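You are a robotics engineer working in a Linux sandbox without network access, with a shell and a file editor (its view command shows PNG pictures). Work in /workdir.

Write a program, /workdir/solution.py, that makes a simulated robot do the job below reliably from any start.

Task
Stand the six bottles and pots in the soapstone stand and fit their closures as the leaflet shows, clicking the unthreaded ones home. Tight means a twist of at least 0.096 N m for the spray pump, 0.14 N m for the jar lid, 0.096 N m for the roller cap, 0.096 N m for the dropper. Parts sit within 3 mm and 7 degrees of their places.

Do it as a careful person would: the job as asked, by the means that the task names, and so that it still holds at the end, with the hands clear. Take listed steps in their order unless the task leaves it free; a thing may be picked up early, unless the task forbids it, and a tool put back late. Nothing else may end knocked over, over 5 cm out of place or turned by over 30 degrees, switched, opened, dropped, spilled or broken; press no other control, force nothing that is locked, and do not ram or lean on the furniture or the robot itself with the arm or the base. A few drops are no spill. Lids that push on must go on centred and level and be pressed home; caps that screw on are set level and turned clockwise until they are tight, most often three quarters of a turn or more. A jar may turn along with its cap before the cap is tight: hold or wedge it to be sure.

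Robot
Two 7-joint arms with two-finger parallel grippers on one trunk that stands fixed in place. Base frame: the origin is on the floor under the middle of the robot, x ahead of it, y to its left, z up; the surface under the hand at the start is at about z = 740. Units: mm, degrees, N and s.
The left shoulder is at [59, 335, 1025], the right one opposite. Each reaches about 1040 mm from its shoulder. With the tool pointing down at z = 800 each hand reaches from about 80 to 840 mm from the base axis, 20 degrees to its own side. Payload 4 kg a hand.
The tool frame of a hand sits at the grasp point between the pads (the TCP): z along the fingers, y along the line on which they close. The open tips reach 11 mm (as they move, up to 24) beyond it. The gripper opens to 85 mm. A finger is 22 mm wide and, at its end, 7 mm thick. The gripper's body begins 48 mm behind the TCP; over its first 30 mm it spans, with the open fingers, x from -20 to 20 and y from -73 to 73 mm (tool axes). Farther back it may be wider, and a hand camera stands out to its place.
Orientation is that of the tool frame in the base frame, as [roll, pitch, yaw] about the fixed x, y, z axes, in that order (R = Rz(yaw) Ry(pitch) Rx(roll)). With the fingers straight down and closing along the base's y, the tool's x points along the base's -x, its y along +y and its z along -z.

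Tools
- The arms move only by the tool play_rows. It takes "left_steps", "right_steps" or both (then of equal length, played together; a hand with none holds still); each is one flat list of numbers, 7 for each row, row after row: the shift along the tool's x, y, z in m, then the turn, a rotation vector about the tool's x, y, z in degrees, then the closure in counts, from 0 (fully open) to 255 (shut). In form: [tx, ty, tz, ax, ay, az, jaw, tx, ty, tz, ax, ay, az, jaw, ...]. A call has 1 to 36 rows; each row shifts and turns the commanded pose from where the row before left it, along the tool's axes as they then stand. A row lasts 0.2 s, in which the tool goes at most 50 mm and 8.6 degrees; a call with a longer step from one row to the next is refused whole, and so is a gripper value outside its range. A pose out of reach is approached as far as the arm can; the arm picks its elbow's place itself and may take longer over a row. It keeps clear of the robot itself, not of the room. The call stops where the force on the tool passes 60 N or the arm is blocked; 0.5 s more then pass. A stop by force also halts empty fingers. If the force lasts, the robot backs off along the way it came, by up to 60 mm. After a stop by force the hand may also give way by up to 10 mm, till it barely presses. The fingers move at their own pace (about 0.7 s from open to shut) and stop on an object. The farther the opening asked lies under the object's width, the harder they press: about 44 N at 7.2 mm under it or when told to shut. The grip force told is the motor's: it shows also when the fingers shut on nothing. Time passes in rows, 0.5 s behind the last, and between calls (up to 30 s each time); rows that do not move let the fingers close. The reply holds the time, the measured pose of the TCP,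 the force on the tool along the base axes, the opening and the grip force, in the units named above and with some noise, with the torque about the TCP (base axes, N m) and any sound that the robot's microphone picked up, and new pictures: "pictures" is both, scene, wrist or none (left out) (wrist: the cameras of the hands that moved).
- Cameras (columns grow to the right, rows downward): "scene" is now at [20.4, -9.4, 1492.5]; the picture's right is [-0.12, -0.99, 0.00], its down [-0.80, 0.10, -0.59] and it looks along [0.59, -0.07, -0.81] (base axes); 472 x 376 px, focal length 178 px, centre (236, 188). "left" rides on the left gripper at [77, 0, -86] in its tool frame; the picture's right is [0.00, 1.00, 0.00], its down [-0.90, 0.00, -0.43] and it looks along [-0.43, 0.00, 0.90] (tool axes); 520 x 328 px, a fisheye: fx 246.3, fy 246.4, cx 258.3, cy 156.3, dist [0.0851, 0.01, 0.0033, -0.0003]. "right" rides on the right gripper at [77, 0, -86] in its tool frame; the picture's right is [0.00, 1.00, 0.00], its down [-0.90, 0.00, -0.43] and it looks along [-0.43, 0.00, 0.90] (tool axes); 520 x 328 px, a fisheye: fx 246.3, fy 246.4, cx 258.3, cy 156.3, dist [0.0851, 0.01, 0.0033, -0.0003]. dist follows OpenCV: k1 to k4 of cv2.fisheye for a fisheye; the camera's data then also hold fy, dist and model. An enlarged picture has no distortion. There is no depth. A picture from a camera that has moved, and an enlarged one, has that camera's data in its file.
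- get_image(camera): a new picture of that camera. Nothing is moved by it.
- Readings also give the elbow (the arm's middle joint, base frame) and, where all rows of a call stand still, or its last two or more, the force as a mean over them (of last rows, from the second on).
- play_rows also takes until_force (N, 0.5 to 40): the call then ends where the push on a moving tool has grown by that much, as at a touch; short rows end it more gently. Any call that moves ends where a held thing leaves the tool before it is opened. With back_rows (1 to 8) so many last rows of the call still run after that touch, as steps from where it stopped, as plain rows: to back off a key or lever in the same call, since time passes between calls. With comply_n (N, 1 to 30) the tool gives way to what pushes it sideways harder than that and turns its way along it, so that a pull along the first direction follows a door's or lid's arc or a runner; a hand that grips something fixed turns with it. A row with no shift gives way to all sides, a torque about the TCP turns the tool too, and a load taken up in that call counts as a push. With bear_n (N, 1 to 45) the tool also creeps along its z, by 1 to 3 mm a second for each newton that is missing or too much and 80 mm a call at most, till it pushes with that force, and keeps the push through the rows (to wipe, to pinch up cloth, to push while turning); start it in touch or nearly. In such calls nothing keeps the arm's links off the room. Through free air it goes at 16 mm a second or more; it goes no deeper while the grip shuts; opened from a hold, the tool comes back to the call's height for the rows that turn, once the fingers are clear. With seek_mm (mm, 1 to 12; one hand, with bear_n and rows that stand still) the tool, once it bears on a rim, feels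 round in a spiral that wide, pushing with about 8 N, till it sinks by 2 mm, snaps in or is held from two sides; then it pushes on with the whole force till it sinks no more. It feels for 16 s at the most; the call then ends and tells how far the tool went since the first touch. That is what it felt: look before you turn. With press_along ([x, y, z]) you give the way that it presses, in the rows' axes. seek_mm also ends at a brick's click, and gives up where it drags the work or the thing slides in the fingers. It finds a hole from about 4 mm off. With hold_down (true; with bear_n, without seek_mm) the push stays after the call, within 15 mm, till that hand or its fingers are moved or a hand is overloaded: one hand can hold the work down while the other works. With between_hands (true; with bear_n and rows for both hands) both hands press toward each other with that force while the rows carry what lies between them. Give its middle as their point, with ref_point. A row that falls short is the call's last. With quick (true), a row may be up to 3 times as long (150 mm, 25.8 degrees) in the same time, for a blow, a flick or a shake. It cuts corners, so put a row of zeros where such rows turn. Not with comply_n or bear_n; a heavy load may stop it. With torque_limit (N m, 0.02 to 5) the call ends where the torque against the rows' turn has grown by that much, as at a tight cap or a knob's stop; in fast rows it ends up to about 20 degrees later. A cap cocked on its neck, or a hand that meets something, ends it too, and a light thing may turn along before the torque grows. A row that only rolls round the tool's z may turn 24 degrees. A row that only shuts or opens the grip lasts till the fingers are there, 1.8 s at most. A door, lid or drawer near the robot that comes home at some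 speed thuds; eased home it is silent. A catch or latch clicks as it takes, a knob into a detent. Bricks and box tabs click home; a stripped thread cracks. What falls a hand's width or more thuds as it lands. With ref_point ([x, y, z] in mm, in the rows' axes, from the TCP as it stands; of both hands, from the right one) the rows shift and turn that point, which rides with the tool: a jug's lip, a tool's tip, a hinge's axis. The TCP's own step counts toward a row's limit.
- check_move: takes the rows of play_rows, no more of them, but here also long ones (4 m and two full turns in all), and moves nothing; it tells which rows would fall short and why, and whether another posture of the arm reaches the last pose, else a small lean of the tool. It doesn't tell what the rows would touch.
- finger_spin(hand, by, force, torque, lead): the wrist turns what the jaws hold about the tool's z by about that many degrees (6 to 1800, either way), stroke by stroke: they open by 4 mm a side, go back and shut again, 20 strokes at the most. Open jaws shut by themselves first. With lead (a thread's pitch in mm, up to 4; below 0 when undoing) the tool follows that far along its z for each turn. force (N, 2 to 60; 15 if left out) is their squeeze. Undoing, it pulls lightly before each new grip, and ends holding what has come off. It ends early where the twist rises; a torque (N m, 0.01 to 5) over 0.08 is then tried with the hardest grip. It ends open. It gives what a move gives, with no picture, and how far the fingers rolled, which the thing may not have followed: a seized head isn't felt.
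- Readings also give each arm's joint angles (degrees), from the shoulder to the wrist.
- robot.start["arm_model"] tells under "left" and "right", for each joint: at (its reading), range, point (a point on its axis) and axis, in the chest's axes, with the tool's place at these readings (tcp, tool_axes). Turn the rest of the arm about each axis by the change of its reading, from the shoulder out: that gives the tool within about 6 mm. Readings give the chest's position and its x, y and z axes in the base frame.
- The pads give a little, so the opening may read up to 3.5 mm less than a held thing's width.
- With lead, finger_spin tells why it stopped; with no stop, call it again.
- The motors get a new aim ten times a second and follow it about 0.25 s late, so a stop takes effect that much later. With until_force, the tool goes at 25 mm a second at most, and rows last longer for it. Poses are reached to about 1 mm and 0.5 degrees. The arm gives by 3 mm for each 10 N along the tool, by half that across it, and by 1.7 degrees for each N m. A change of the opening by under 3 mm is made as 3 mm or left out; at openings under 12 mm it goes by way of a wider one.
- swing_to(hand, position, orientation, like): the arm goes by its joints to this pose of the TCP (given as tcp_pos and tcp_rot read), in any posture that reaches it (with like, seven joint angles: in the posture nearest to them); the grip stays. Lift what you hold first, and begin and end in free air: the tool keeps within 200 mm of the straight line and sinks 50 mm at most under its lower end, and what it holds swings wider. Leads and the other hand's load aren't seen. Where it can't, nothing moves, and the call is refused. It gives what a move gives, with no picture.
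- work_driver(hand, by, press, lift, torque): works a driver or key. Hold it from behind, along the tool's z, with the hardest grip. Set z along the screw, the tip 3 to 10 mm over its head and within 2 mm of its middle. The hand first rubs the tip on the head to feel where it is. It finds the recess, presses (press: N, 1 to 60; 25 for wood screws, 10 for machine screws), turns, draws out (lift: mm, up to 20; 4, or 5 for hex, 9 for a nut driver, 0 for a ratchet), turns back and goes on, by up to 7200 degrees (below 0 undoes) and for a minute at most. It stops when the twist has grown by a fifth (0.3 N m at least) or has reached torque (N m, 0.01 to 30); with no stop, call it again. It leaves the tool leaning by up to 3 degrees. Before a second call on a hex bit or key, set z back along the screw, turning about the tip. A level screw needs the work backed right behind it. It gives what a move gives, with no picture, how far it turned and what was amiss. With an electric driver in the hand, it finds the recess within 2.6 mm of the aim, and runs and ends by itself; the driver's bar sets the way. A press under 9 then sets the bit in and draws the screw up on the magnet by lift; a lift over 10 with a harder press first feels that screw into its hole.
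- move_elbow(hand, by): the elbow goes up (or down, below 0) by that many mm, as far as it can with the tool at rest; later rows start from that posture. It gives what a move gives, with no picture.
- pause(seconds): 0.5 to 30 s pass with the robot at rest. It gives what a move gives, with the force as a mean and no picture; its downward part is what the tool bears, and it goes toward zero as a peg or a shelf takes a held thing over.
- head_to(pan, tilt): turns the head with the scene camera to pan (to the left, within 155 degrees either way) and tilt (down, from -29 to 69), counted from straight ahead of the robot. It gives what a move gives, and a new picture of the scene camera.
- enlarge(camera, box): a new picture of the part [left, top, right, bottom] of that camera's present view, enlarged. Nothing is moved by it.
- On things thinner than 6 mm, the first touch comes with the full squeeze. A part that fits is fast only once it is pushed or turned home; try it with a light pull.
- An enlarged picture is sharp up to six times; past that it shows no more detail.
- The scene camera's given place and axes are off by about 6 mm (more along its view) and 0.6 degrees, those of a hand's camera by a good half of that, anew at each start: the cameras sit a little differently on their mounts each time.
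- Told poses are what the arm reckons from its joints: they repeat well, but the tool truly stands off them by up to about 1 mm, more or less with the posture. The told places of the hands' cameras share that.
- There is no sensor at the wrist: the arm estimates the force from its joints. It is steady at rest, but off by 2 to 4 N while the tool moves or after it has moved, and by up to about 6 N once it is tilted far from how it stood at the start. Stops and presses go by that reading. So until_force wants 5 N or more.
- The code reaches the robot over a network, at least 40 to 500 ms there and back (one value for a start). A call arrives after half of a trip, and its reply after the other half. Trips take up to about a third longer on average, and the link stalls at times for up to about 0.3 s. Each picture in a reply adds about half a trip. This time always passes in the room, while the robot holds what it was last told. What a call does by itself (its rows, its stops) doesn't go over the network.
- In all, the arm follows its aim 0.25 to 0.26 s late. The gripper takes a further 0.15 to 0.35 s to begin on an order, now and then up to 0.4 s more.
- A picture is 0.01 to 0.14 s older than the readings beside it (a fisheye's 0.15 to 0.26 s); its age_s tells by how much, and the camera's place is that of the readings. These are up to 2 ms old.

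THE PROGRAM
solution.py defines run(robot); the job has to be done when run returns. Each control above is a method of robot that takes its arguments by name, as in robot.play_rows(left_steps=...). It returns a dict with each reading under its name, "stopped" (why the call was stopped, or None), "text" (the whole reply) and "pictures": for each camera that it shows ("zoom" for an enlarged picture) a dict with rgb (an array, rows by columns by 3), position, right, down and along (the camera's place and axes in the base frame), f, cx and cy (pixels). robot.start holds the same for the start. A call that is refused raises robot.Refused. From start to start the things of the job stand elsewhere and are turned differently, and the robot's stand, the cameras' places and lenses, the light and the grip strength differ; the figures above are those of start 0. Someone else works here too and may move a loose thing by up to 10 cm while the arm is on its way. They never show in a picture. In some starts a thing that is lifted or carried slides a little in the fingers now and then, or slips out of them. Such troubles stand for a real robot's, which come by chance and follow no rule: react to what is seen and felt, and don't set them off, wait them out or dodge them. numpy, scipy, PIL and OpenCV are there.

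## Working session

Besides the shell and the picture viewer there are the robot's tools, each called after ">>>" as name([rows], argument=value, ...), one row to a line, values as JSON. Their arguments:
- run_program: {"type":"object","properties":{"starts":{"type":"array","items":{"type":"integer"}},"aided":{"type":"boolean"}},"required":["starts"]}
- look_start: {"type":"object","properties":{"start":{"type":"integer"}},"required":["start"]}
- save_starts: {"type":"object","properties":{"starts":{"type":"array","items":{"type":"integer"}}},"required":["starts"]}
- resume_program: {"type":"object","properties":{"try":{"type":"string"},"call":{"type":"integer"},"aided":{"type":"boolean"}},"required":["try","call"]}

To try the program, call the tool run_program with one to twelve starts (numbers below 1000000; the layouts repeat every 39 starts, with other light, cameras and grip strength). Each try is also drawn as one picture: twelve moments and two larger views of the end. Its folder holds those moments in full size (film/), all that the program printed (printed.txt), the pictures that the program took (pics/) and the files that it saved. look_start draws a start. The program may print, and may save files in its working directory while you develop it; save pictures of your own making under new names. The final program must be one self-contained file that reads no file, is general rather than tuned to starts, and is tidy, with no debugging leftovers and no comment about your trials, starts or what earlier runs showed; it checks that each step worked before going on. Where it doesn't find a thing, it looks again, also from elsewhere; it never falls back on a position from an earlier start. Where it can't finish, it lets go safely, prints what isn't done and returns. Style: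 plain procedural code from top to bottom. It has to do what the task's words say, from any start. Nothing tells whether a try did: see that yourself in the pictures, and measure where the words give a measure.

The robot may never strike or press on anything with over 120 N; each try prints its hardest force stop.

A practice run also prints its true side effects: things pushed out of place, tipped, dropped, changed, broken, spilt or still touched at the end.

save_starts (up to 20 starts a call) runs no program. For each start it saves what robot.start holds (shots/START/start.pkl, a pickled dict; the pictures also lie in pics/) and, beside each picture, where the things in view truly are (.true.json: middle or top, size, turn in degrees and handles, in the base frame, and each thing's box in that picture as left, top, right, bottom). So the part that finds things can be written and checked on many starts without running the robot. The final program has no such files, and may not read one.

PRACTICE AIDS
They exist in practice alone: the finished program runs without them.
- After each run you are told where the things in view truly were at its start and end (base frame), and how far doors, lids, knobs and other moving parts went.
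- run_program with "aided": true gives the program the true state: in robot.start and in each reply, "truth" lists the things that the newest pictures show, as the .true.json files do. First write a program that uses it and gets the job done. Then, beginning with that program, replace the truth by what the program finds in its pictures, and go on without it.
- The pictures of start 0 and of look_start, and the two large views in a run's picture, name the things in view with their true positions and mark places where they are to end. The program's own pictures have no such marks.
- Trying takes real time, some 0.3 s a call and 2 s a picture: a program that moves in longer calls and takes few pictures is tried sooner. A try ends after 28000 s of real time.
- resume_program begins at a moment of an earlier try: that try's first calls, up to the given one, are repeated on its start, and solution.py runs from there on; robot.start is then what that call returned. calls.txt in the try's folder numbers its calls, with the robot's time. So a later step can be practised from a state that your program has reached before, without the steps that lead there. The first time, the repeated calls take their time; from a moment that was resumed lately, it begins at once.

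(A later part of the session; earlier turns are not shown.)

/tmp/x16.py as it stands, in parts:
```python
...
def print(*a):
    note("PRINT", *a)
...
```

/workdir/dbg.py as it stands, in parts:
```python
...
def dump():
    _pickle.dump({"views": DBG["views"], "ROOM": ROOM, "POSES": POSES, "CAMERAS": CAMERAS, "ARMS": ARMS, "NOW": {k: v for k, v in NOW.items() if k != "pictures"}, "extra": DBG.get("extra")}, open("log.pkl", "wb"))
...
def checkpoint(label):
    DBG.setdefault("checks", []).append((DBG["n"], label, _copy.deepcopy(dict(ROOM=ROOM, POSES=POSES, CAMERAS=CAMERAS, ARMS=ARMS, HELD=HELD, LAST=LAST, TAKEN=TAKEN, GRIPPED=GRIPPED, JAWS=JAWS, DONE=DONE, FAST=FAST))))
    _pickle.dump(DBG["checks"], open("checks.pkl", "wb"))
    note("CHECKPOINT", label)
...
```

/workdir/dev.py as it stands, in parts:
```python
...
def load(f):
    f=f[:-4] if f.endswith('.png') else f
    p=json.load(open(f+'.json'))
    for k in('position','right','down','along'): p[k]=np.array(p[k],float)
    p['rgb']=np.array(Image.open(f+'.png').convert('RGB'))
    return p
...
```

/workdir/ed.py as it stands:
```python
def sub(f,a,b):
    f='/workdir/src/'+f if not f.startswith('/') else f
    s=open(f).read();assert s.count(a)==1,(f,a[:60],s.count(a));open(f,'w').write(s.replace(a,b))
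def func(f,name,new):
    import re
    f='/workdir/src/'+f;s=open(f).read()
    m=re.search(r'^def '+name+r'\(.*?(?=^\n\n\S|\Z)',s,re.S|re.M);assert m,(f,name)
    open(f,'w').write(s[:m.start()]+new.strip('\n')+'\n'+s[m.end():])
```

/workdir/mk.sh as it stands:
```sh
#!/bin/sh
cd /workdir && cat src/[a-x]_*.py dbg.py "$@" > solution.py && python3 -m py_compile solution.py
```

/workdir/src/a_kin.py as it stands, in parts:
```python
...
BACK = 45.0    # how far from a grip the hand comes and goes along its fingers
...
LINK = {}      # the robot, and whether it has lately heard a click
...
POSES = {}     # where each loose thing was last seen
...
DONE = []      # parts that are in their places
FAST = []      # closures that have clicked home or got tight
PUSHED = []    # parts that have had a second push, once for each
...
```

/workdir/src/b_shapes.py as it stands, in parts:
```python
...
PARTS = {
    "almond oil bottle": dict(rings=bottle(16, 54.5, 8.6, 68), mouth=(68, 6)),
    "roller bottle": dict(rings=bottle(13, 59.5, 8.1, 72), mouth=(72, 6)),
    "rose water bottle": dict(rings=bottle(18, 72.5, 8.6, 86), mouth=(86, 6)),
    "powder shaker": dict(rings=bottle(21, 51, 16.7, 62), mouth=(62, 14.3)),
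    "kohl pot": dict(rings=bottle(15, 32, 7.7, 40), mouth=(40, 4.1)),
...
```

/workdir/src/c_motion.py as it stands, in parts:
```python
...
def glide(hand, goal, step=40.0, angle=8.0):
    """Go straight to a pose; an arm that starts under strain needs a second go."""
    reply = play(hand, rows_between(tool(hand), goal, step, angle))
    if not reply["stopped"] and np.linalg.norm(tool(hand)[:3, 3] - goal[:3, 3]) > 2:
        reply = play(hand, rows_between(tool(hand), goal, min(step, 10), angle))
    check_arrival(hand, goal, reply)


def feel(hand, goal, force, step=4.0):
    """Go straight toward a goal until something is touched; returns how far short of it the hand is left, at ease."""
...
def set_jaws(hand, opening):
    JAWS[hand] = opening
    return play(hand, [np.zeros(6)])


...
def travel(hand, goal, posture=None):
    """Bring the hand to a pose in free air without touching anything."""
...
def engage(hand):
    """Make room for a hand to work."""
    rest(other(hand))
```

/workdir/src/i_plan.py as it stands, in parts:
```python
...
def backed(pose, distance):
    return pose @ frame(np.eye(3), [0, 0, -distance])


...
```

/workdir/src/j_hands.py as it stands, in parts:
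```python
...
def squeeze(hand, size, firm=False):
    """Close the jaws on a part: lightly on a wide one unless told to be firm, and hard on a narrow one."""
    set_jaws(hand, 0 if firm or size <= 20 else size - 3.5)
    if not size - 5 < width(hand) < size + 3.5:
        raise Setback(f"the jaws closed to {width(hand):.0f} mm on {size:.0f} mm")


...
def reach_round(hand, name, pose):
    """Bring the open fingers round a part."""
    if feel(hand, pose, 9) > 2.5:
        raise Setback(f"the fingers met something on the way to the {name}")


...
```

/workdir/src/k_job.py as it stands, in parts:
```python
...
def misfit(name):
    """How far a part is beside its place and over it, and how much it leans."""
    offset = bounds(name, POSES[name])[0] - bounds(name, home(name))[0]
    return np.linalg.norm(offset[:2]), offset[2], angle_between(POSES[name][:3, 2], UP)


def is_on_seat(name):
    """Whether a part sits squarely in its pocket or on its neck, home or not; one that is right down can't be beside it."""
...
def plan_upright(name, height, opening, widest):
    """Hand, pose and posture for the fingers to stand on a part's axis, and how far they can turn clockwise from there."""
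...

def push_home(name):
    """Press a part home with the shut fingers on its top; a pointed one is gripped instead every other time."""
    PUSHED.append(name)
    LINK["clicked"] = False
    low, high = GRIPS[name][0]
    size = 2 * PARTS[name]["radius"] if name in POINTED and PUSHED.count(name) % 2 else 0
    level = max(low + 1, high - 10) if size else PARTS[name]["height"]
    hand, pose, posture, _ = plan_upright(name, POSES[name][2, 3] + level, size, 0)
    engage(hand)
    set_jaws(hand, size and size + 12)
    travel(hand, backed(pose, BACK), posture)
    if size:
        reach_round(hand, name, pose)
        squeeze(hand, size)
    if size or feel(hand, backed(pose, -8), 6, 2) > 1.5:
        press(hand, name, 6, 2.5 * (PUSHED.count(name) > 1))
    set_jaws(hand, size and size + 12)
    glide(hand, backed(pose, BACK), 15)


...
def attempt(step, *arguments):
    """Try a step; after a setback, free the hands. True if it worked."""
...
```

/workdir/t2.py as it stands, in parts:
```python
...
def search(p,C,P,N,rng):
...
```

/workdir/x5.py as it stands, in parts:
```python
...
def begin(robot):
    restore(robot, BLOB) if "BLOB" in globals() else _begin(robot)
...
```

View /tmp/leaf.png

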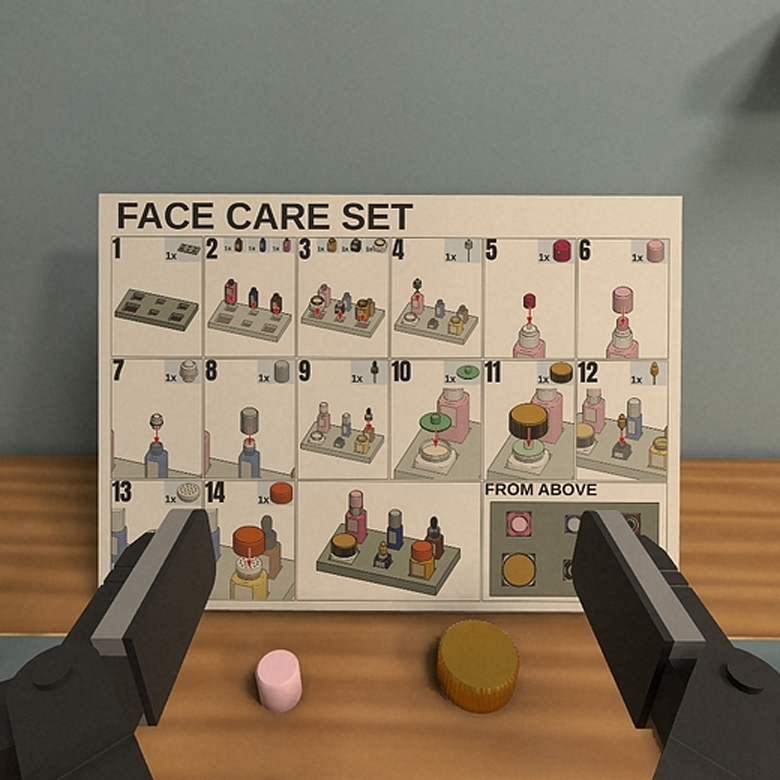

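```bash
cd /workdir && ls shots | head -3; ls shots/0 shots/0/pics; python3 - <<'EOF'
import json,glob
f=sorted(glob.glob('shots/*/pics/*scene.true.json'))[0]
d=json.load(open(f))
d=d if isinstance(d,list) else d.get('things',d)
for t in d:
    if any(k in t['name'] for k in('disc','jar','kohl','stand')): print(t)
EOF
grep -h "TRUE" runs/0*/notes.txt | grep -e "inner disc" -e "kohl stick" -e "jar lid" -e "cream jar"| awk '{print $5,$6,$9,$10,$11,$12,$14}' | sort | uniq -c | sort -k2,3 -k1nr | head -40; grep -h "seated inner disc" runs/04*/notes.txt | awk '{print $(NF-1)}' | tr '\n' ' '
```

```text
0
1
10
shots/0:
pics
start.pkl

shots/0/pics:
000_left.json
000_left.png
000_left.true.json
000_right.json
000_right.png
000_right.true.json
000_scene.json
000_scene.png
000_scene.true.json
{'name': 'soapstone stand', 'centre': [531.0, -63.0, 751.0], 'size': [250.0, 140.0, 23.0], 'yaw': -3.0, 'tilt': 0, 'foot_top_z': [740.0, 763.0], 'box': [220, 173, 251, 218]}
{'name': 'cream jar', 'centre': [586.0, 332.0, 766.0], 'size': [48.0, 48.0, 34.0], 'yaw': -44.0, 'tilt': 21, 'foot_top_z': [738.0, 794.0], 'box': [148, 186, 161, 198]}
{'name': 'kohl pot', 'centre': [653.0, -353.0, 770.0], 'size': [30.0, 30.0, 40.0], 'yaw': -108.0, 'tilt': 0, 'foot_top_z': [750.0, 790.0], 'box': [281, 165, 287, 173]}
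{'name': 'inner disc', 'centre': [630.0, 140.0, 757.0], 'size': [41.0, 41.0, 14.0], 'yaw': 76.0, 'tilt': 0, 'foot_top_z': [750.0, 764.0], 'box': [190, 179, 198, 185]}
{'name': 'jar lid', 'centre': [711.0, -145.0, 752.0], 'size': [50.0, 50.0, 24.0], 'yaw': 129.0, 'tilt': 0, 'foot_top_z': [740.0, 764.0], 'box': [240, 162, 249, 171]}
     38 cream jar 767.00) (750.00 784.00) 0 0.00
     75 inner disc 787.00) (780.00 794.00) 0 30.00
     36 jar lid 787.00) (775.00 799.00) 0 25.00
     36 jar lid 792.00) (780.00 804.00) 0 30.00
0.74 0.90 0.96 0.65 0.70 0.78 -0.05 0.20 0.69 0.48 0.75 0.72 0.71 0.86 0.62 0.55 0.88 1.09 0.19 0.46 0.76 0.77 0.71 0.66 
```

```bash
cd /workdir && python3 -c "
import cv2,numpy as np
a=[cv2.imread(f'runs/044_start1029/leaf{k}.png') for k in ('0','1')]
cv2.imwrite('/tmp/leaf2.png',cv2.resize(np.hstack(a),None,fx=1.4,fy=1.4,interpolation=cv2.INTER_CUBIC))"
```

```text
(no output)
```

View /tmp/leaf2.png

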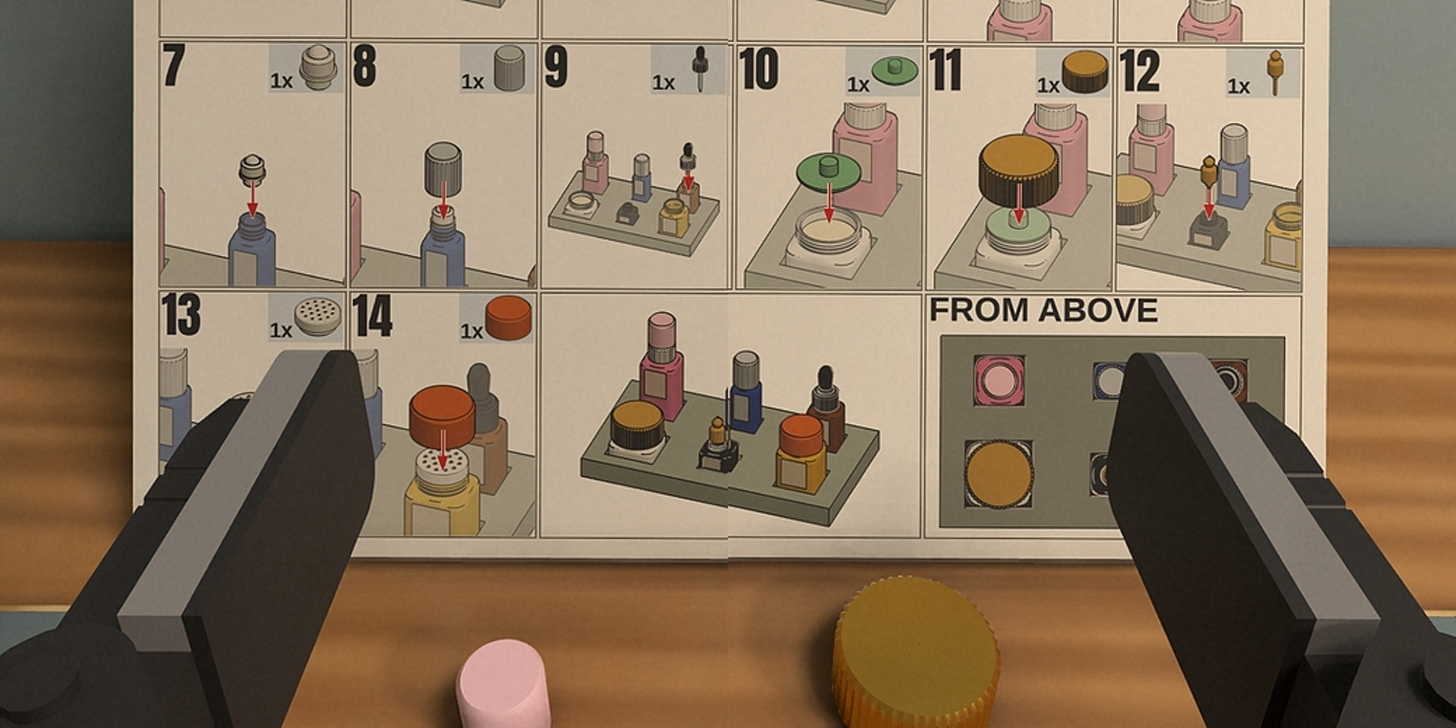

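```bash
cd /workdir && grep -n "POINTED" src/*.py | cut -c1-170; python3 - <<'EOF'
import glob,re
for name in ['roller ball insert','kohl stick']:
  out=[]
  for d in sorted(glob.glob('runs/0*')):
    if int(d[5:8])<27: continue
    try: L=open(d+'/notes.txt').read().splitlines()
    except: continue
    cur=None;st='';prev=None;done=False
    for l in L:
        m=re.search(r'CHECKPOINT begin (.*)',l)
        if m: cur=m[1]
        if cur!=name or done: continue
        if 'CHECKPOINT down' in l: st='s'
        if ' upright ' in l: st='p'
        m=re.search(r'press (\d+) \[(.*?)\] \[(.*?)\] (\w+)',l)
        if m:
            v=(round(float(m[2].split()[2]),1),round(float(m[3].split()[2])))
            if m[4]=='True': out.append(f'{st}{m[1]}:{prev and prev[1]}N,{v[0]}');done=True
            prev=v
  print(name,' '.join(sorted(out)))
EOF
sed -n '/^def tip_reach/,/^def /p' src/*.py
```

```text
src/b_shapes.py:60:POINTED = ("kohl stick", "roller ball insert")
src/k_job.py:47:    return plan_move(name, goals, 65 if name in POINTED else 95 if name in SLEEVED else 32, entry(name) + 20)
src/k_job.py:146:    enough = 4.5 if name in POINTED else 5.5 if name in POCKETS else 8.5
src/k_job.py:155:        if enough < height_left(hand) < (22 if threaded else 10 if name in POINTED else 0):
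src/k_job.py:273:    size = 2 * PARTS[name]["radius"] if name in POINTED and PUSHED.count(name) % 2 else 0
roller ball insert p15:10N,-1.8 p15:7N,-1.2 p15:8N,-1.2 p15:9N,-1.1 p15:9N,-1.4 p15:9N,-1.6 p22:13N,-1.4 p22:14N,-1.2 p22:14N,-1.2 p22:14N,-1.3 p22:14N,-1.3 p22:14N,-1.3 p22:14N,-1.3 p22:14N,-1.4 p22:14N,-1.4 p22:14N,-1.4 p22:14N,-1.4 p22:14N,-1.4 p22:14N,-1.5 p22:14N,-1.5 p22:14N,-1.6 p22:14N,-1.6 p22:15N,-0.9 p22:15N,-1.4 p22:15N,-1.4 p22:15N,-1.7 p22:15N,-1.8 p30:19N,-1.5 p30:19N,-1.6 p30:20N,-1.1 p30:20N,-1.1 p30:20N,-1.3 p30:20N,-1.3 p30:20N,-1.4 p30:20N,-1.5 p30:20N,-1.5 p30:20N,-1.5 p30:20N,-1.5 p30:20N,-1.6 p30:20N,-1.9 p30:21N,-1.3 p30:21N,-1.7 p30:22N,-1.3 p30:22N,-1.4 s15:8N,-1.4 s15:8N,-1.6 s22:13N,-1.6 s22:13N,-1.6
kohl stick p15:11N,-1.4 p15:7N,-1.8 p22:14N,-1.4 p22:14N,-1.4 p22:14N,-1.5 p22:14N,-1.6 p22:14N,-1.6 p22:14N,-1.6 p22:15N,-1.5 p22:15N,-1.5 p22:15N,-1.5 p22:15N,-1.9 p30:20N,-2.0 p30:20N,-4.6 p30:21N,-3.5 p30:21N,-5.3 p30:22N,-2.0 s15:10N,-1.3 s15:10N,-1.8 s15:7N,-1.3 s15:7N,-1.5 s15:8N,-1.1 s15:8N,-1.2 s15:8N,-1.5 s15:8N,-1.5 s15:8N,-1.5 s15:8N,-1.7 s15:9N,-1.2 s15:9N,-1.4 s15:9N,-1.5 s15:9N,-1.7 s22:13N,-1.8 s22:14N,-1.4 s22:14N,-1.6 s30:19N,-2.6 s30:20N,-2.1 s30:20N,-2.5 s30:20N,-2.6 s30:21N,-1.8 s9:NoneN,-1.1 s9:NoneN,-1.2 s9:NoneN,-1.7
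def tip_reach(opening):
    """How far the fingertips stand out beyond the TCP at an opening."""
    return np.sqrt(57.5 ** 2 - (opening / 2 - 5.7) ** 2) - 33


def box_points(pose, half_x, half_y, low, high):
```

```bash
cd /workdir && cat > e112.py <<'EOF'
from ed import *
sub('b_shapes.py','''POINTED = ("kohl stick", "roller ball insert")
''','''# Parts with no flat top, and the grips (height of the fingertips, width) by which they can be pressed.
POINTED = {"kohl stick": [(44.5, 10), (31, 14.4)], "roller ball insert": [(8, 17), (11, 14.5)]}
LAID = ("inner disc",)    # lies on its rim and has no catch
''')
func('k_job.py','push_home','''
def push_home(name):
    """Press a part home with the shut fingers on its top; for a pointed one, its grips are tried in turn before that."""
    ways = [*POINTED.get(name, []), (PARTS[name]["height"], 0)]
    height, size = ways[PUSHED.count(name) % len(ways)]
    PUSHED.append(name)
    LINK["clicked"] = False
    hand, pose, posture, _ = plan_upright(name, POSES[name][2, 3] + height, size, 0)
    engage(hand)
    set_jaws(hand, size and size + 12)
    travel(hand, backed(pose, BACK), posture)
    if size:
        reach_round(hand, name, pose)
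        squeeze(hand, size)
    if size or feel(hand, backed(pose, -8), 6, 2) > 1.5:
        press(hand, name, 6, 2.5 * (PUSHED.count(name) > 1))
    set_jaws(hand, size and size + 12)
    glide(hand, backed(pose, BACK), 15)
''')
EOF
python3 e112.py; cat > /tmp/x17.py <<'EOF'
_press17 = press
def run(robot):
    global press
    import builtins
    begin(robot)
    attempt(look_over, 0)
    for k in range(3):
        if "kohl pot" not in DONE: attempt(install, "kohl pot")
    name = "kohl stick"
    checkpoint("begin " + name)
    press = lambda *a: None
    for k in range(3):
        if not is_on_seat(name): attempt(set_in, name)
    press = _press17
    if LINK["clicked"]: builtins.print("clicked at setting")
    for k in range(3):
        if name not in FAST:
            checkpoint("push%d" % k)
            attempt(push_home, name); attempt(look_seated, name)
            builtins.print(k, name in FAST, np.round(misfit(name), 2))
    dump()
EOF
./mk.sh x5.py /tmp/x17.py
```

```text
(no output)
```

>>> run_program(starts=[60,66,69,1033,1040])

```text
start 60: the program ran to its end; ended at 439 s after 266 calls; force stops 0; side effects: none; picture: runs/045_start60/film.png
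truly, at the start (base frame, mm): soapstone stand middle [586.0, -80.0, 751.0], turned -149.0 degrees; rose water bottle middle [716.0, 234.0, 793.0], turned 11.0 degrees; roller bottle middle [518.0, 361.0, 786.0], turned -128.0 degrees; almond oil bottle middle [638.0, -482.0, 784.0], turned 175.0 degrees; cream jar middle [787.0, 208.0, 767.0], turned -44.0 degrees; kohl pot middle [724.0, -338.0, 770.0], turned -84.0 degrees; powder shaker middle [531.0, -400.0, 781.0], turned 43.0 degrees; inner disc middle [614.0, 261.0, 757.0], turned 53.0 degrees; spray pump middle [729.0, 292.0, 762.0], turned 101.0 degrees; spray nozzle middle [808.0, 364.0, 757.0], turned -132.0 degrees; spray cap middle [779.0, -23.0, 753.0], turned -54.0 degrees; jar lid middle [736.0, 127.0, 762.0], turned -2.0 degrees; roller ball insert middle [474.0, 316.0, 748.0], turned 145.0 degrees; roller cap middle [471.0, 244.0, 752.0], turned 85.0 degrees; dropper middle [679.0, -396.0, 763.0], turned -79.0 degrees; sifter middle [464.0, -408.0, 747.0], turned -4.0 degrees
truly, at the end (base frame, mm): soapstone stand middle [586.0, -80.0, 751.0], turned -149.0 degrees; rose water bottle middle [716.0, 234.0, 793.0], turned 11.0 degrees; roller bottle middle [518.0, 361.0, 786.0], turned -128.0 degrees; almond oil bottle middle [638.0, -482.0, 784.0], turned 175.0 degrees; cream jar middle [787.0, 208.0, 767.0], turned -44.0 degrees; kohl pot middle [570.0, -54.0, 770.0], turned -149.0 degrees; powder shaker middle [531.0, -400.0, 781.0], turned 43.0 degrees; inner disc middle [614.0, 261.0, 757.0], turned 53.0 degrees; spray pump middle [729.0, 292.0, 762.0], turned 101.0 degrees; spray nozzle middle [808.0, 364.0, 757.0], turned -132.0 degrees; spray cap middle [779.0, -23.0, 753.0],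 turned -54.0 degrees; jar lid middle [736.0, 127.0, 762.0], turned -2.0 degrees; roller ball insert middle [474.0, 316.0, 748.0], turned 145.0 degrees; roller cap middle [471.0, 244.0, 752.0], turned 85.0 degrees; dropper middle [679.0, -396.0, 763.0], turned -79.0 degrees; sifter middle [464.0, -408.0, 747.0], turned -4.0 degrees
0 True [ 0.16 -0.18  0.67]

start 66: the program ran to its end; ended at 631 s after 364 calls; force stops 0; side effects: none; picture: runs/045_start66/film.png
truly, at the start (base frame, mm): soapstone stand middle [566.0, -111.0, 751.0], turned 50.0 degrees; rose water bottle middle [780.0, 252.0, 793.0], turned -29.0 degrees; roller bottle middle [485.0, 235.0, 776.0], turned 133.0 degrees; almond oil bottle middle [688.0, -524.0, 784.0], turned 38.0 degrees; cream jar middle [651.0, 314.0, 767.0], turned 114.0 degrees; kohl pot middle [847.0, -363.0, 755.0], turned -63.0 degrees; powder shaker middle [586.0, -472.0, 781.0], turned 87.0 degrees; inner disc middle [717.0, 130.0, 757.0], turned 154.0 degrees; spray pump middle [674.0, 240.0, 762.0], turned 124.0 degrees; spray nozzle middle [798.0, 181.0, 757.0], turned -51.0 degrees; spray cap middle [766.0, -120.0, 753.0], turned -86.0 degrees; jar lid middle [788.0, 59.0, 762.0], turned 93.0 degrees; roller ball insert middle [592.0, 221.0, 758.0], turned 47.0 degrees; roller cap middle [488.0, 188.0, 752.0], turned -160.0 degrees; dropper middle [781.0, -451.0, 762.0], turned 30.0 degrees; sifter middle [520.0, -435.0, 757.0], turned 135.0 degrees
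truly, at the end (base frame, mm): soapstone stand middle [566.0, -111.0, 751.0], turned 50.0 degrees; rose water bottle middle [780.0, 252.0, 793.0], turned -29.0 degrees; roller bottle middle [485.0, 235.0, 776.0], turned 133.0 degrees; almond oil bottle middle [688.0, -524.0, 784.0], turned 38.0 degrees; cream jar middle [651.0, 314.0, 767.0], turned 114.0 degrees; kohl pot middle [590.0, -131.0, 770.0], turned 51.0 degrees; powder shaker middle [586.0, -472.0, 781.0], turned 87.0 degrees; inner disc middle [717.0, 130.0, 757.0], turned 154.0 degrees; spray pump middle [674.0, 240.0, 762.0], turned 124.0 degrees; spray nozzle middle [798.0, 181.0, 757.0], turned -51.0 degrees; spray cap middle [766.0, -120.0, 753.0], turned -86.0 degrees; jar lid middle [788.0, 59.0, 762.0], turned 93.0 degrees; roller ball insert middle [592.0, 221.0, 758.0], turned 47.0 degrees; roller cap middle [488.0, 188.0, 752.0], turned -160.0 degrees; dropper middle [694.0, -472.0, 763.0], turned -89.0 degrees; sifter middle [520.0, -435.0, 757.0], turned 135.0 degrees
0 True [ 0.4  -0.22  0.66]

start 69: the program ran to its end; ended at 639 s after 344 calls; force stops 0; side effects: none; picture: runs/045_start69/film.png
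truly, at the start (base frame, mm): soapstone stand middle [584.0, -67.0, 751.0], turned 41.0 degrees; rose water bottle middle [711.0, 365.0, 793.0], turned -47.0 degrees; roller bottle middle [472.0, 232.0, 776.0], turned 145.0 degrees; almond oil bottle middle [631.0, -400.0, 784.0], turned -67.0 degrees; cream jar middle [635.0, 331.0, 767.0], turned 92.0 degrees; kohl pot middle [776.0, -302.0, 770.0], turned 6.0 degrees; powder shaker middle [459.0, -514.0, 761.0], turned -11.0 degrees; inner disc middle [705.0, 252.0, 757.0], turned 122.0 degrees; spray pump middle [809.0, 207.0, 752.0], turned 159.0 degrees; spray nozzle middle [602.0, 161.0, 757.0], turned -134.0 degrees; spray cap middle [706.0, 157.0, 763.0], turned 34.0 degrees; jar lid middle [771.0, 31.0, 752.0], turned -70.0 degrees; roller ball insert middle [493.0, 323.0, 748.0], turned -2.0 degrees; roller cap middle [556.0, 196.0, 762.0], turned 94.0 degrees; dropper middle [710.0, -402.0, 763.0], turned -9.0 degrees; sifter middle [576.0, -488.0, 757.0], turned -89.0 degrees
truly, at the end (base frame, mm): soapstone stand middle [584.0, -67.0, 751.0], turned 41.0 degrees; rose water bottle middle [711.0, 365.0, 793.0], turned -47.0 degrees; roller bottle middle [472.0, 232.0, 776.0], turned 145.0 degrees; almond oil bottle middle [631.0, -400.0, 784.0], turned -67.0 degrees; cream jar middle [635.0, 331.0, 767.0], turned 92.0 degrees; kohl pot middle [605.0, -89.0, 770.0], turned 41.0 degrees; powder shaker middle [459.0, -514.0, 761.0], turned -11.0 degrees; inner disc middle [705.0, 252.0, 757.0], turned 122.0 degrees; spray pump middle [809.0, 207.0, 752.0], turned 159.0 degrees; spray nozzle middle [602.0, 161.0, 757.0], turned -134.0 degrees; spray cap middle [706.0, 157.0, 763.0], turned 34.0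 degrees; jar lid middle [771.0, 31.0, 752.0], turned -70.0 degrees; roller ball insert middle [493.0, 323.0, 748.0], turned -2.0 degrees; roller cap middle [556.0, 196.0, 762.0], turned 94.0 degrees; dropper middle [710.0, -402.0, 763.0], turned -9.0 degrees; sifter middle [576.0, -488.0, 757.0], turned -89.0 degrees
0 False [0.33 0.08 0.15]
1 False [ 0.11 -0.35  0.12]
2 False [ 0.18 -0.07  0.85]

start 1033: the program ran to its end; ended at 581 s after 317 calls; force stops 0; side effects: none; picture: runs/045_start1033/film.png
truly, at the start (base frame, mm): soapstone stand middle [671.0, -120.0, 751.0], turned -103.0 degrees; rose water bottle middle [690.0, 306.0, 793.0], turned -67.0 degrees; roller bottle middle [487.0, 298.0, 786.0], turned 54.0 degrees; almond oil bottle middle [754.0, -450.0, 784.0], turned -107.0 degrees; cream jar middle [597.0, 246.0, 767.0], turned 179.0 degrees; kohl pot middle [646.0, -433.0, 770.0], turned -16.0 degrees; powder shaker middle [547.0, -370.0, 781.0], turned 132.0 degrees; inner disc middle [768.0, 188.0, 754.0], turned -77.0 degrees; spray pump middle [580.0, 322.0, 762.0], turned 39.0 degrees; spray nozzle middle [710.0, 182.0, 757.0], turned 32.0 degrees; spray cap middle [706.0, 35.0, 753.0], turned 0.0 degrees; jar lid middle [613.0, 100.0, 762.0], turned -90.0 degrees; roller ball insert middle [539.0, 160.0, 758.0], turned 92.0 degrees; roller cap middle [417.0, 202.0, 752.0], turned -152.0 degrees; dropper middle [662.0, -493.0, 762.0], turned -137.0 degrees; sifter middle [419.0, -418.0, 747.0], turned 135.0 degrees
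truly, at the end (base frame, mm): soapstone stand middle [671.0, -120.0, 751.0], turned -103.0 degrees; rose water bottle middle [690.0, 306.0, 793.0], turned -67.0 degrees; roller bottle middle [487.0, 298.0, 786.0], turned 54.0 degrees; almond oil bottle middle [754.0, -450.0, 784.0], turned -107.0 degrees; cream jar middle [597.0, 246.0, 767.0], turned 179.0 degrees; kohl pot middle [641.0, -114.0, 770.0], turned -103.0 degrees; powder shaker middle [547.0, -370.0, 781.0], turned 132.0 degrees; inner disc middle [768.0, 188.0, 754.0], turned -77.0 degrees; spray pump middle [580.0, 322.0, 762.0], turned 39.0 degrees; spray nozzle middle [710.0, 182.0, 757.0], turned 32.0 degrees; spray cap middle [706.0, 35.0, 753.0], turned 0.0 degrees; jar lid middle [613.0, 100.0, 762.0], turned -90.0 degrees; roller ball insert middle [539.0, 160.0, 758.0], turned 92.0 degrees; roller cap middle [417.0, 202.0, 752.0], turned -152.0 degrees; dropper middle [662.0, -493.0, 762.0], turned -136.0 degrees; sifter middle [419.0, -418.0, 747.0], turned 135.0 degrees
0 True [ 0.19 -0.13  0.41]

start 1040: the program ran to its end; ended at 542 s after 302 calls; force stops 0; side effects: none; picture: runs/045_start1040/film.png
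truly, at the start (base frame, mm): soapstone stand middle [549.0, -91.0, 751.0], turned 89.0 degrees; rose water bottle middle [756.0, 301.0, 793.0], turned 44.0 degrees; roller bottle middle [526.0, 253.0, 786.0], turned 8.0 degrees; almond oil bottle middle [670.0, -511.0, 784.0], turned -82.0 degrees; cream jar middle [601.0, 265.0, 767.0], turned -151.0 degrees; kohl pot middle [684.0, -373.0, 770.0], turned -153.0 degrees; powder shaker middle [439.0, -433.0, 775.0], turned 13.0 degrees; inner disc middle [598.0, 176.0, 757.0], turned 146.0 degrees; spray pump middle [566.0, 389.0, 753.0], turned -92.0 degrees; spray nozzle middle [678.0, 141.0, 757.0], turned -164.0 degrees; spray cap middle [590.0, 107.0, 763.0], turned -101.0 degrees; jar lid middle [691.0, -23.0, 752.0], turned 23.0 degrees; roller ball insert middle [427.0, 146.0, 748.0], turned 57.0 degrees; roller cap middle [483.0, 173.0, 762.0], turned -48.0 degrees; dropper middle [574.0, -403.0, 762.0], turned -106.0 degrees; sifter middle [428.0, -535.0, 747.0], turned 78.0 degrees
truly, at the end (base frame, mm): soapstone stand middle [549.0, -91.0, 751.0], turned 89.0 degrees; rose water bottle middle [756.0, 301.0, 793.0], turned 44.0 degrees; roller bottle middle [526.0, 253.0, 786.0], turned 8.0 degrees; almond oil bottle middle [670.0, -511.0, 784.0], turned -82.0 degrees; cream jar middle [601.0, 265.0, 767.0], turned -151.0 degrees; kohl pot middle [580.0, -92.0, 770.0], turned 90.0 degrees; powder shaker middle [439.0, -433.0, 775.0], turned 13.0 degrees; inner disc middle [598.0, 176.0, 757.0], turned 146.0 degrees; spray pump middle [566.0, 389.0, 753.0], turned -92.0 degrees; spray nozzle middle [678.0, 141.0, 757.0], turned -164.0 degrees; spray cap middle [590.0, 107.0, 763.0], turned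 -101.0 degrees; jar lid middle [691.0, -23.0, 752.0], turned 23.0 degrees; roller ball insert middle [427.0, 146.0, 748.0], turned 57.0 degrees; roller cap middle [483.0, 173.0, 762.0], turned -48.0 degrees; dropper middle [574.0, -403.0, 762.0], turned -106.0 degrees; sifter middle [428.0, -535.0, 747.0], turned 78.0 degrees
0 True [ 0.12 -0.01  0.96]
```

```bash
cd /workdir; for d in runs/045_*; do echo "== $d"; sed -n '/CHECKPOINT push0/,$p' $d/notes.txt | grep -e press -e heard -e PRINT -e seated | cut -d' ' -f4- | cut -c1-100; done
```

```text
== runs/045_start1033
  press 9 [ 0.5 -0.1 -0.2] [-0.6  1.1  9. ] False
  press 15 [ 0.6  0.1 -0.5] [-1.3  0.4 14.2] False
  press 22 [ 0.4  0.4 -0.6] [-0.9 -0.2 20. ] False
  press 30 [ 0.3   0.19 -0.8 ] [-1.1  0.  29.2] False
   heard: snap
  press 38 [-0.21  0.29 -1.8 ] [-1.7 -0.9 35.6] True
  press 31 [-0.01  0.29 -1.8 ] [-1.4 -0.2 31.6] True
  press 21 [-0.01  0.29 -1.7 ] [ 0.3  1.  22. ] True
  press 12 [ 0.1  0.3 -1.6] [ 0.4  1.1 13.1] True
  press 5 [-0.3 -0.1 -1.4] [1.4 1.8 6.7] True
seated kohl stick 0.44 (0.19 -0.13 0.41) 
== runs/045_start1040
  press 9 [0.7 0.5 0. ] [-0.6 -1.2  8.8] False
  press 15 [ 0.6  0.5 -0.2] [-0.2 -0.6 13.9] False
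  press 22 [ 0.5  0.4 -0.3] [-0.4 -0.8 20.8] False
   heard: snap
  press 30 [-0.1 -0.1 -1.3] [ 0.   0.7 28.7] True
  press 21 [ 0.3  0.  -1.3] [ 0.1 -0.1 21.7] True
  press 12 [ 0.  -0.1 -1.1] [ 1.4  0.3 12.5] True
  press 5 [-0.2 -0.2 -1. ] [2.  0.2 5.3] True
seated kohl stick 0.52 (0.12 -0.01 0.96) 
== runs/045_start60
  press 9 [ 0.4  0.4 -0. ] [-2.2 -0.9  8.8] False
  press 15 [ 0.2  0.5 -0.1] [-1.  -0.8 14.1] False
  press 22 [ 0.5  0.3 -0.2] [-2.6 -0.4 21.2] False
   heard: snap
  press 30 [ 0.21  0.1  -1.5 ] [-2.3 -1.7 27.8] True
  press 21 [ 0.21  0.1  -1.4 ] [-1.  -1.  21.9] True
  press 12 [ 0.41  0.2  -1.3 ] [-0.2 -0.9 12.6] True
  press 5 [ 0.   0.1 -1.1] [ 1.3 -0.4  5. ] True
seated kohl stick 0.46 (0.16 -0.18 0.67) 
== runs/045_start66
  press 9 [ 0.4  0.5 -0.1] [-1.2 -0.1  8.5] False
  press 15 [ 0.6  0.3 -0.2] [-1.6  0.6 14.1] False
  press 22 [ 0.6  0.2 -0.3] [-2.4  0.4 21.2] False
   heard: snap
  press 30 [ 0.2  0.1 -1.2] [-1.6 -0.4 28. ] True
  press 21 [ 0.2 -0.  -1.1] [-1.2  0.2 20.7] True
  press 12 [ 0.3 -0.  -1. ] [-0.2  0.7 12. ] True
  press 5 [ 0.1  0.2 -1. ] [0.5 0.6 6.5] True
seated kohl stick 0.39 (0.40 -0.22 0.66) 
== runs/045_start69
   heard: snap
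PRINT Setback: the jaws closed to 0 mm on 10 mm.
seated kohl stick 0.52 (0.33 0.08 0.15) 
  press 9 [ 0.2  0.1 -0.2] [-1.3 -0.5  9. ] False
  press 15 [ 0.5  0.2 -0.3] [-3.5 -1.7 15.4] False
  press 22 [ 0.5 -0.  -0.8] [-2.1 -1.1 19.6] False
  press 30 [ 0.41 -0.2  -4.4 ] [-1.3 -0.6 25.4] False
  press 38 [ 0.31 -0.11 -5.2 ] [-3.2 -1.5 36.2] False
  press 45 [ 0.31 -0.11 -5.5 ] [-4.5 -2.7 44.1] False
  press 45 [ 0.21 -0.01 -5.5 ] [-3.1 -2.6 45.1] False
  press 31 [ 0.41 -0.11 -5.5 ] [-1.6 -0.5 32.2] False
  press 21 [ 0.41 -0.11 -5.4 ] [ 0.4  0.  22.1] False
  press 12 [ 0.41 -0.1  -5.4 ] [ 1.2  0.8 12.8] False
  press 5 [ 0.31 -0.2  -5.3 ] [1.8 0.8 5.9] False
seated kohl stick 0.43 (0.11 -0.35 0.12) 
  press 9 [ 0.5  0.3 -0.3] [-3.3  0.   9. ] False
  press 15 [ 0.2  0.2 -0.5] [-4.4 -1.4 14.3] False
  press 22 [ 0.  -0.  -0.7] [-4.7 -1.1 21.3] False
  press 30 [ 0.   0.1 -0.6] [-4.7 -1.4 29.2] False
  press 38 [-0.2  -0.01 -0.6 ] [-4.  -1.2 37.2] False
  press 45 [-0.3  -0.11 -0.7 ] [-4.8 -1.3 43.8] False
  press 45 [-0.3  -0.11 -0.7 ] [-5.4 -1.7 45.1] False
  press 31 [-0.1  -0.11 -0.6 ] [-2.2 -0.4 32.4] False
  press 21 [ 0.1  -0.11 -0.5 ] [-1.4  0.2 20.9] False
  press 12 [ 0.1 -0.  -0.3] [-0.3  0.5 13. ] False
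  press 5 [ 0.3 -0.  -0.2] [-1.   0.1  6.4] False
seated kohl stick 0.50 (0.18 -0.07 0.85) 
```

```bash
cd /workdir && sed -n '/CHECKPOINT down kohl stick/,/CHECKPOINT push1/p' runs/045_start69/notes.txt | cut -c1-130; n=$(grep "jaws closed" runs/045_start69/notes.txt | head -1 | cut -d' ' -f1); awk -v n=$n '$1>=n-5 && $1<=n+2' runs/045_start69/trace.txt | cut -c1-260; echo; n=$(grep "CHECKPOINT push0" runs/045_start66/notes.txt | head -1 | cut -d' ' -f1); awk -v n=$n '$1>=n && $1<=n+6' runs/045_start66/trace.txt | cut -c1-200
```

```text
261 491s v91 CHECKPOINT down kohl stick
261 491s v91 pressed [-0.07 -0.41  2.08] [-2.1 -0.8  2.6] 14.00 False
272 507s v94   stack [-0.4  -0.96 -0.  ]
272 507s v94 seated kohl stick 0.50 (0.27 1.30 0.26) 
272 507s v94 CHECKPOINT push0
272 507s v94 upright kohl stick left 0.00 0 [38. 63.  0. 32. -0. 85.  2.]
276 516s v94    heard: snap
276 516s v94 PRINT Setback: the jaws closed to 0 mm on 10 mm.
287 538s v97   stack [0.14 0.39 0.  ]
287 538s v97 seated kohl stick 0.52 (0.33 0.08 0.15) 
287 538s v97 CHECKPOINT push1
273 509.8 play l  [603.7 -51.9 910.2] F[-1.7 -0.8 -0.3] w22.8/22 g0.0 J[35. 57. -0. 40.  0. 84. -5.]  
274 511.1 play l  [605.  -91.1 877.9] F[-1.5  0.3  0.3] w22.8/22 g0.0 J[37. 63. -2. 32.  2. 85.  2.]  
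275 514.3 play l {'until_force': 9} [603.6 -89.8 830.9] F[ 0.  -3.   0.1] w22.8/22 g0.0 J[37. 64. -2. 38.  2. 78.  2.]  
276 516.1 play l  [605.2 -91.3 839.6] F[-2.7 -0.7  1.6] w0.0/0 g34.1 J[37. 64. -2. 37.  2. 78.  2.]  heard: snap / stopped in row 1 (left hand): the held thing left the tool; the commanded pose is now the measured one
277 520.0 play l {'until_force': 15} [605.1 -90.6 899.4] F[-1.   0.2 -3.4] w0.0/0 g34.6 J[37. 62. -2. 30.  2. 87.  2.]  
278 522.6 play l  [636.2   3.6 887.9] F[-2.5 -0.4 -0.6] w0.0/0 g34.6 J[29. 57. -0. 44.  1. 79.  0.]  

342 600.7 play r  [702.3 -68.6 861.3] F[-0.7  0.1  0.1] w21.3/22 g0.1 J[22. 65. -1. 31.  1. 84. 98.]  
343 602.8 play r  [ 590.7 -132.1  876.9] F[ 0.5  0.4 -1.3] w21.3/22 g0.1 J[ 15.  44.  -9.  74.   7.  63. 134.]  
344 605.8 play r {'until_force': 9} [ 589.3 -131.6  831.4] F[-1.9  1.1 -0.3] w21.3/22 g0.0 J[ 16.  47.  -9.  77.   8.  57. 134.]  
345 607.1 play r  [ 590.1 -131.3  834.2] F[-0.8  0.6  5. ] w9.7/0 g48.7 J[ 16.  47.  -9.  77.   8.  57. 134.]  
346 608.3 play r {'bear_n': 9} [ 590.5 -130.8  834.1] F[-1.2 -0.1  8.5] w9.7/0 g48.9 J[ 16.  47.  -9.  77.   8.  57. 134.]  
347 609.6 play r {'bear_n': 15} [ 590.7 -131.   834. ] F[-1.6  0.6 14.1] w9.7/0 g48.8 J[ 15.  47. -10.  77.   8.  56. 134.]  
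```

```bash
cd /workdir && cat > e113.py <<'EOF'
from ed import *
sub('b_shapes.py','''# Parts with no flat top, and the grips (height of the fingertips, width) by which they can be pressed.
POINTED = {"kohl stick": [(44.5, 10), (31, 14.4)], "roller ball insert": [(8, 17), (11, 14.5)]}
''','''# Parts with no flat top, and the ways to press them: how high on them the fingertips are, and how wide they grip.
POINTED = {"kohl stick": [(55, 0), (31, 14.4), (47, 10)], "roller ball insert": [(8, 17), (11, 14.5), (21, 0)]}
''')
sub('k_job.py','''    """Press a part home with the shut fingers on its top; for a pointed one, its grips are tried in turn before that."""
    ways = [*POINTED.get(name, []), (PARTS[name]["height"], 0)]
''','''    """Press a part home with the shut fingers on its top; a pointed one is pressed in another way each time."""
    ways = POINTED.get(name, [(PARTS[name]["height"], 0)])
''')
EOF
python3 e113.py; ./mk.sh x5.py /tmp/x17.py
```

```text
(no output)
```

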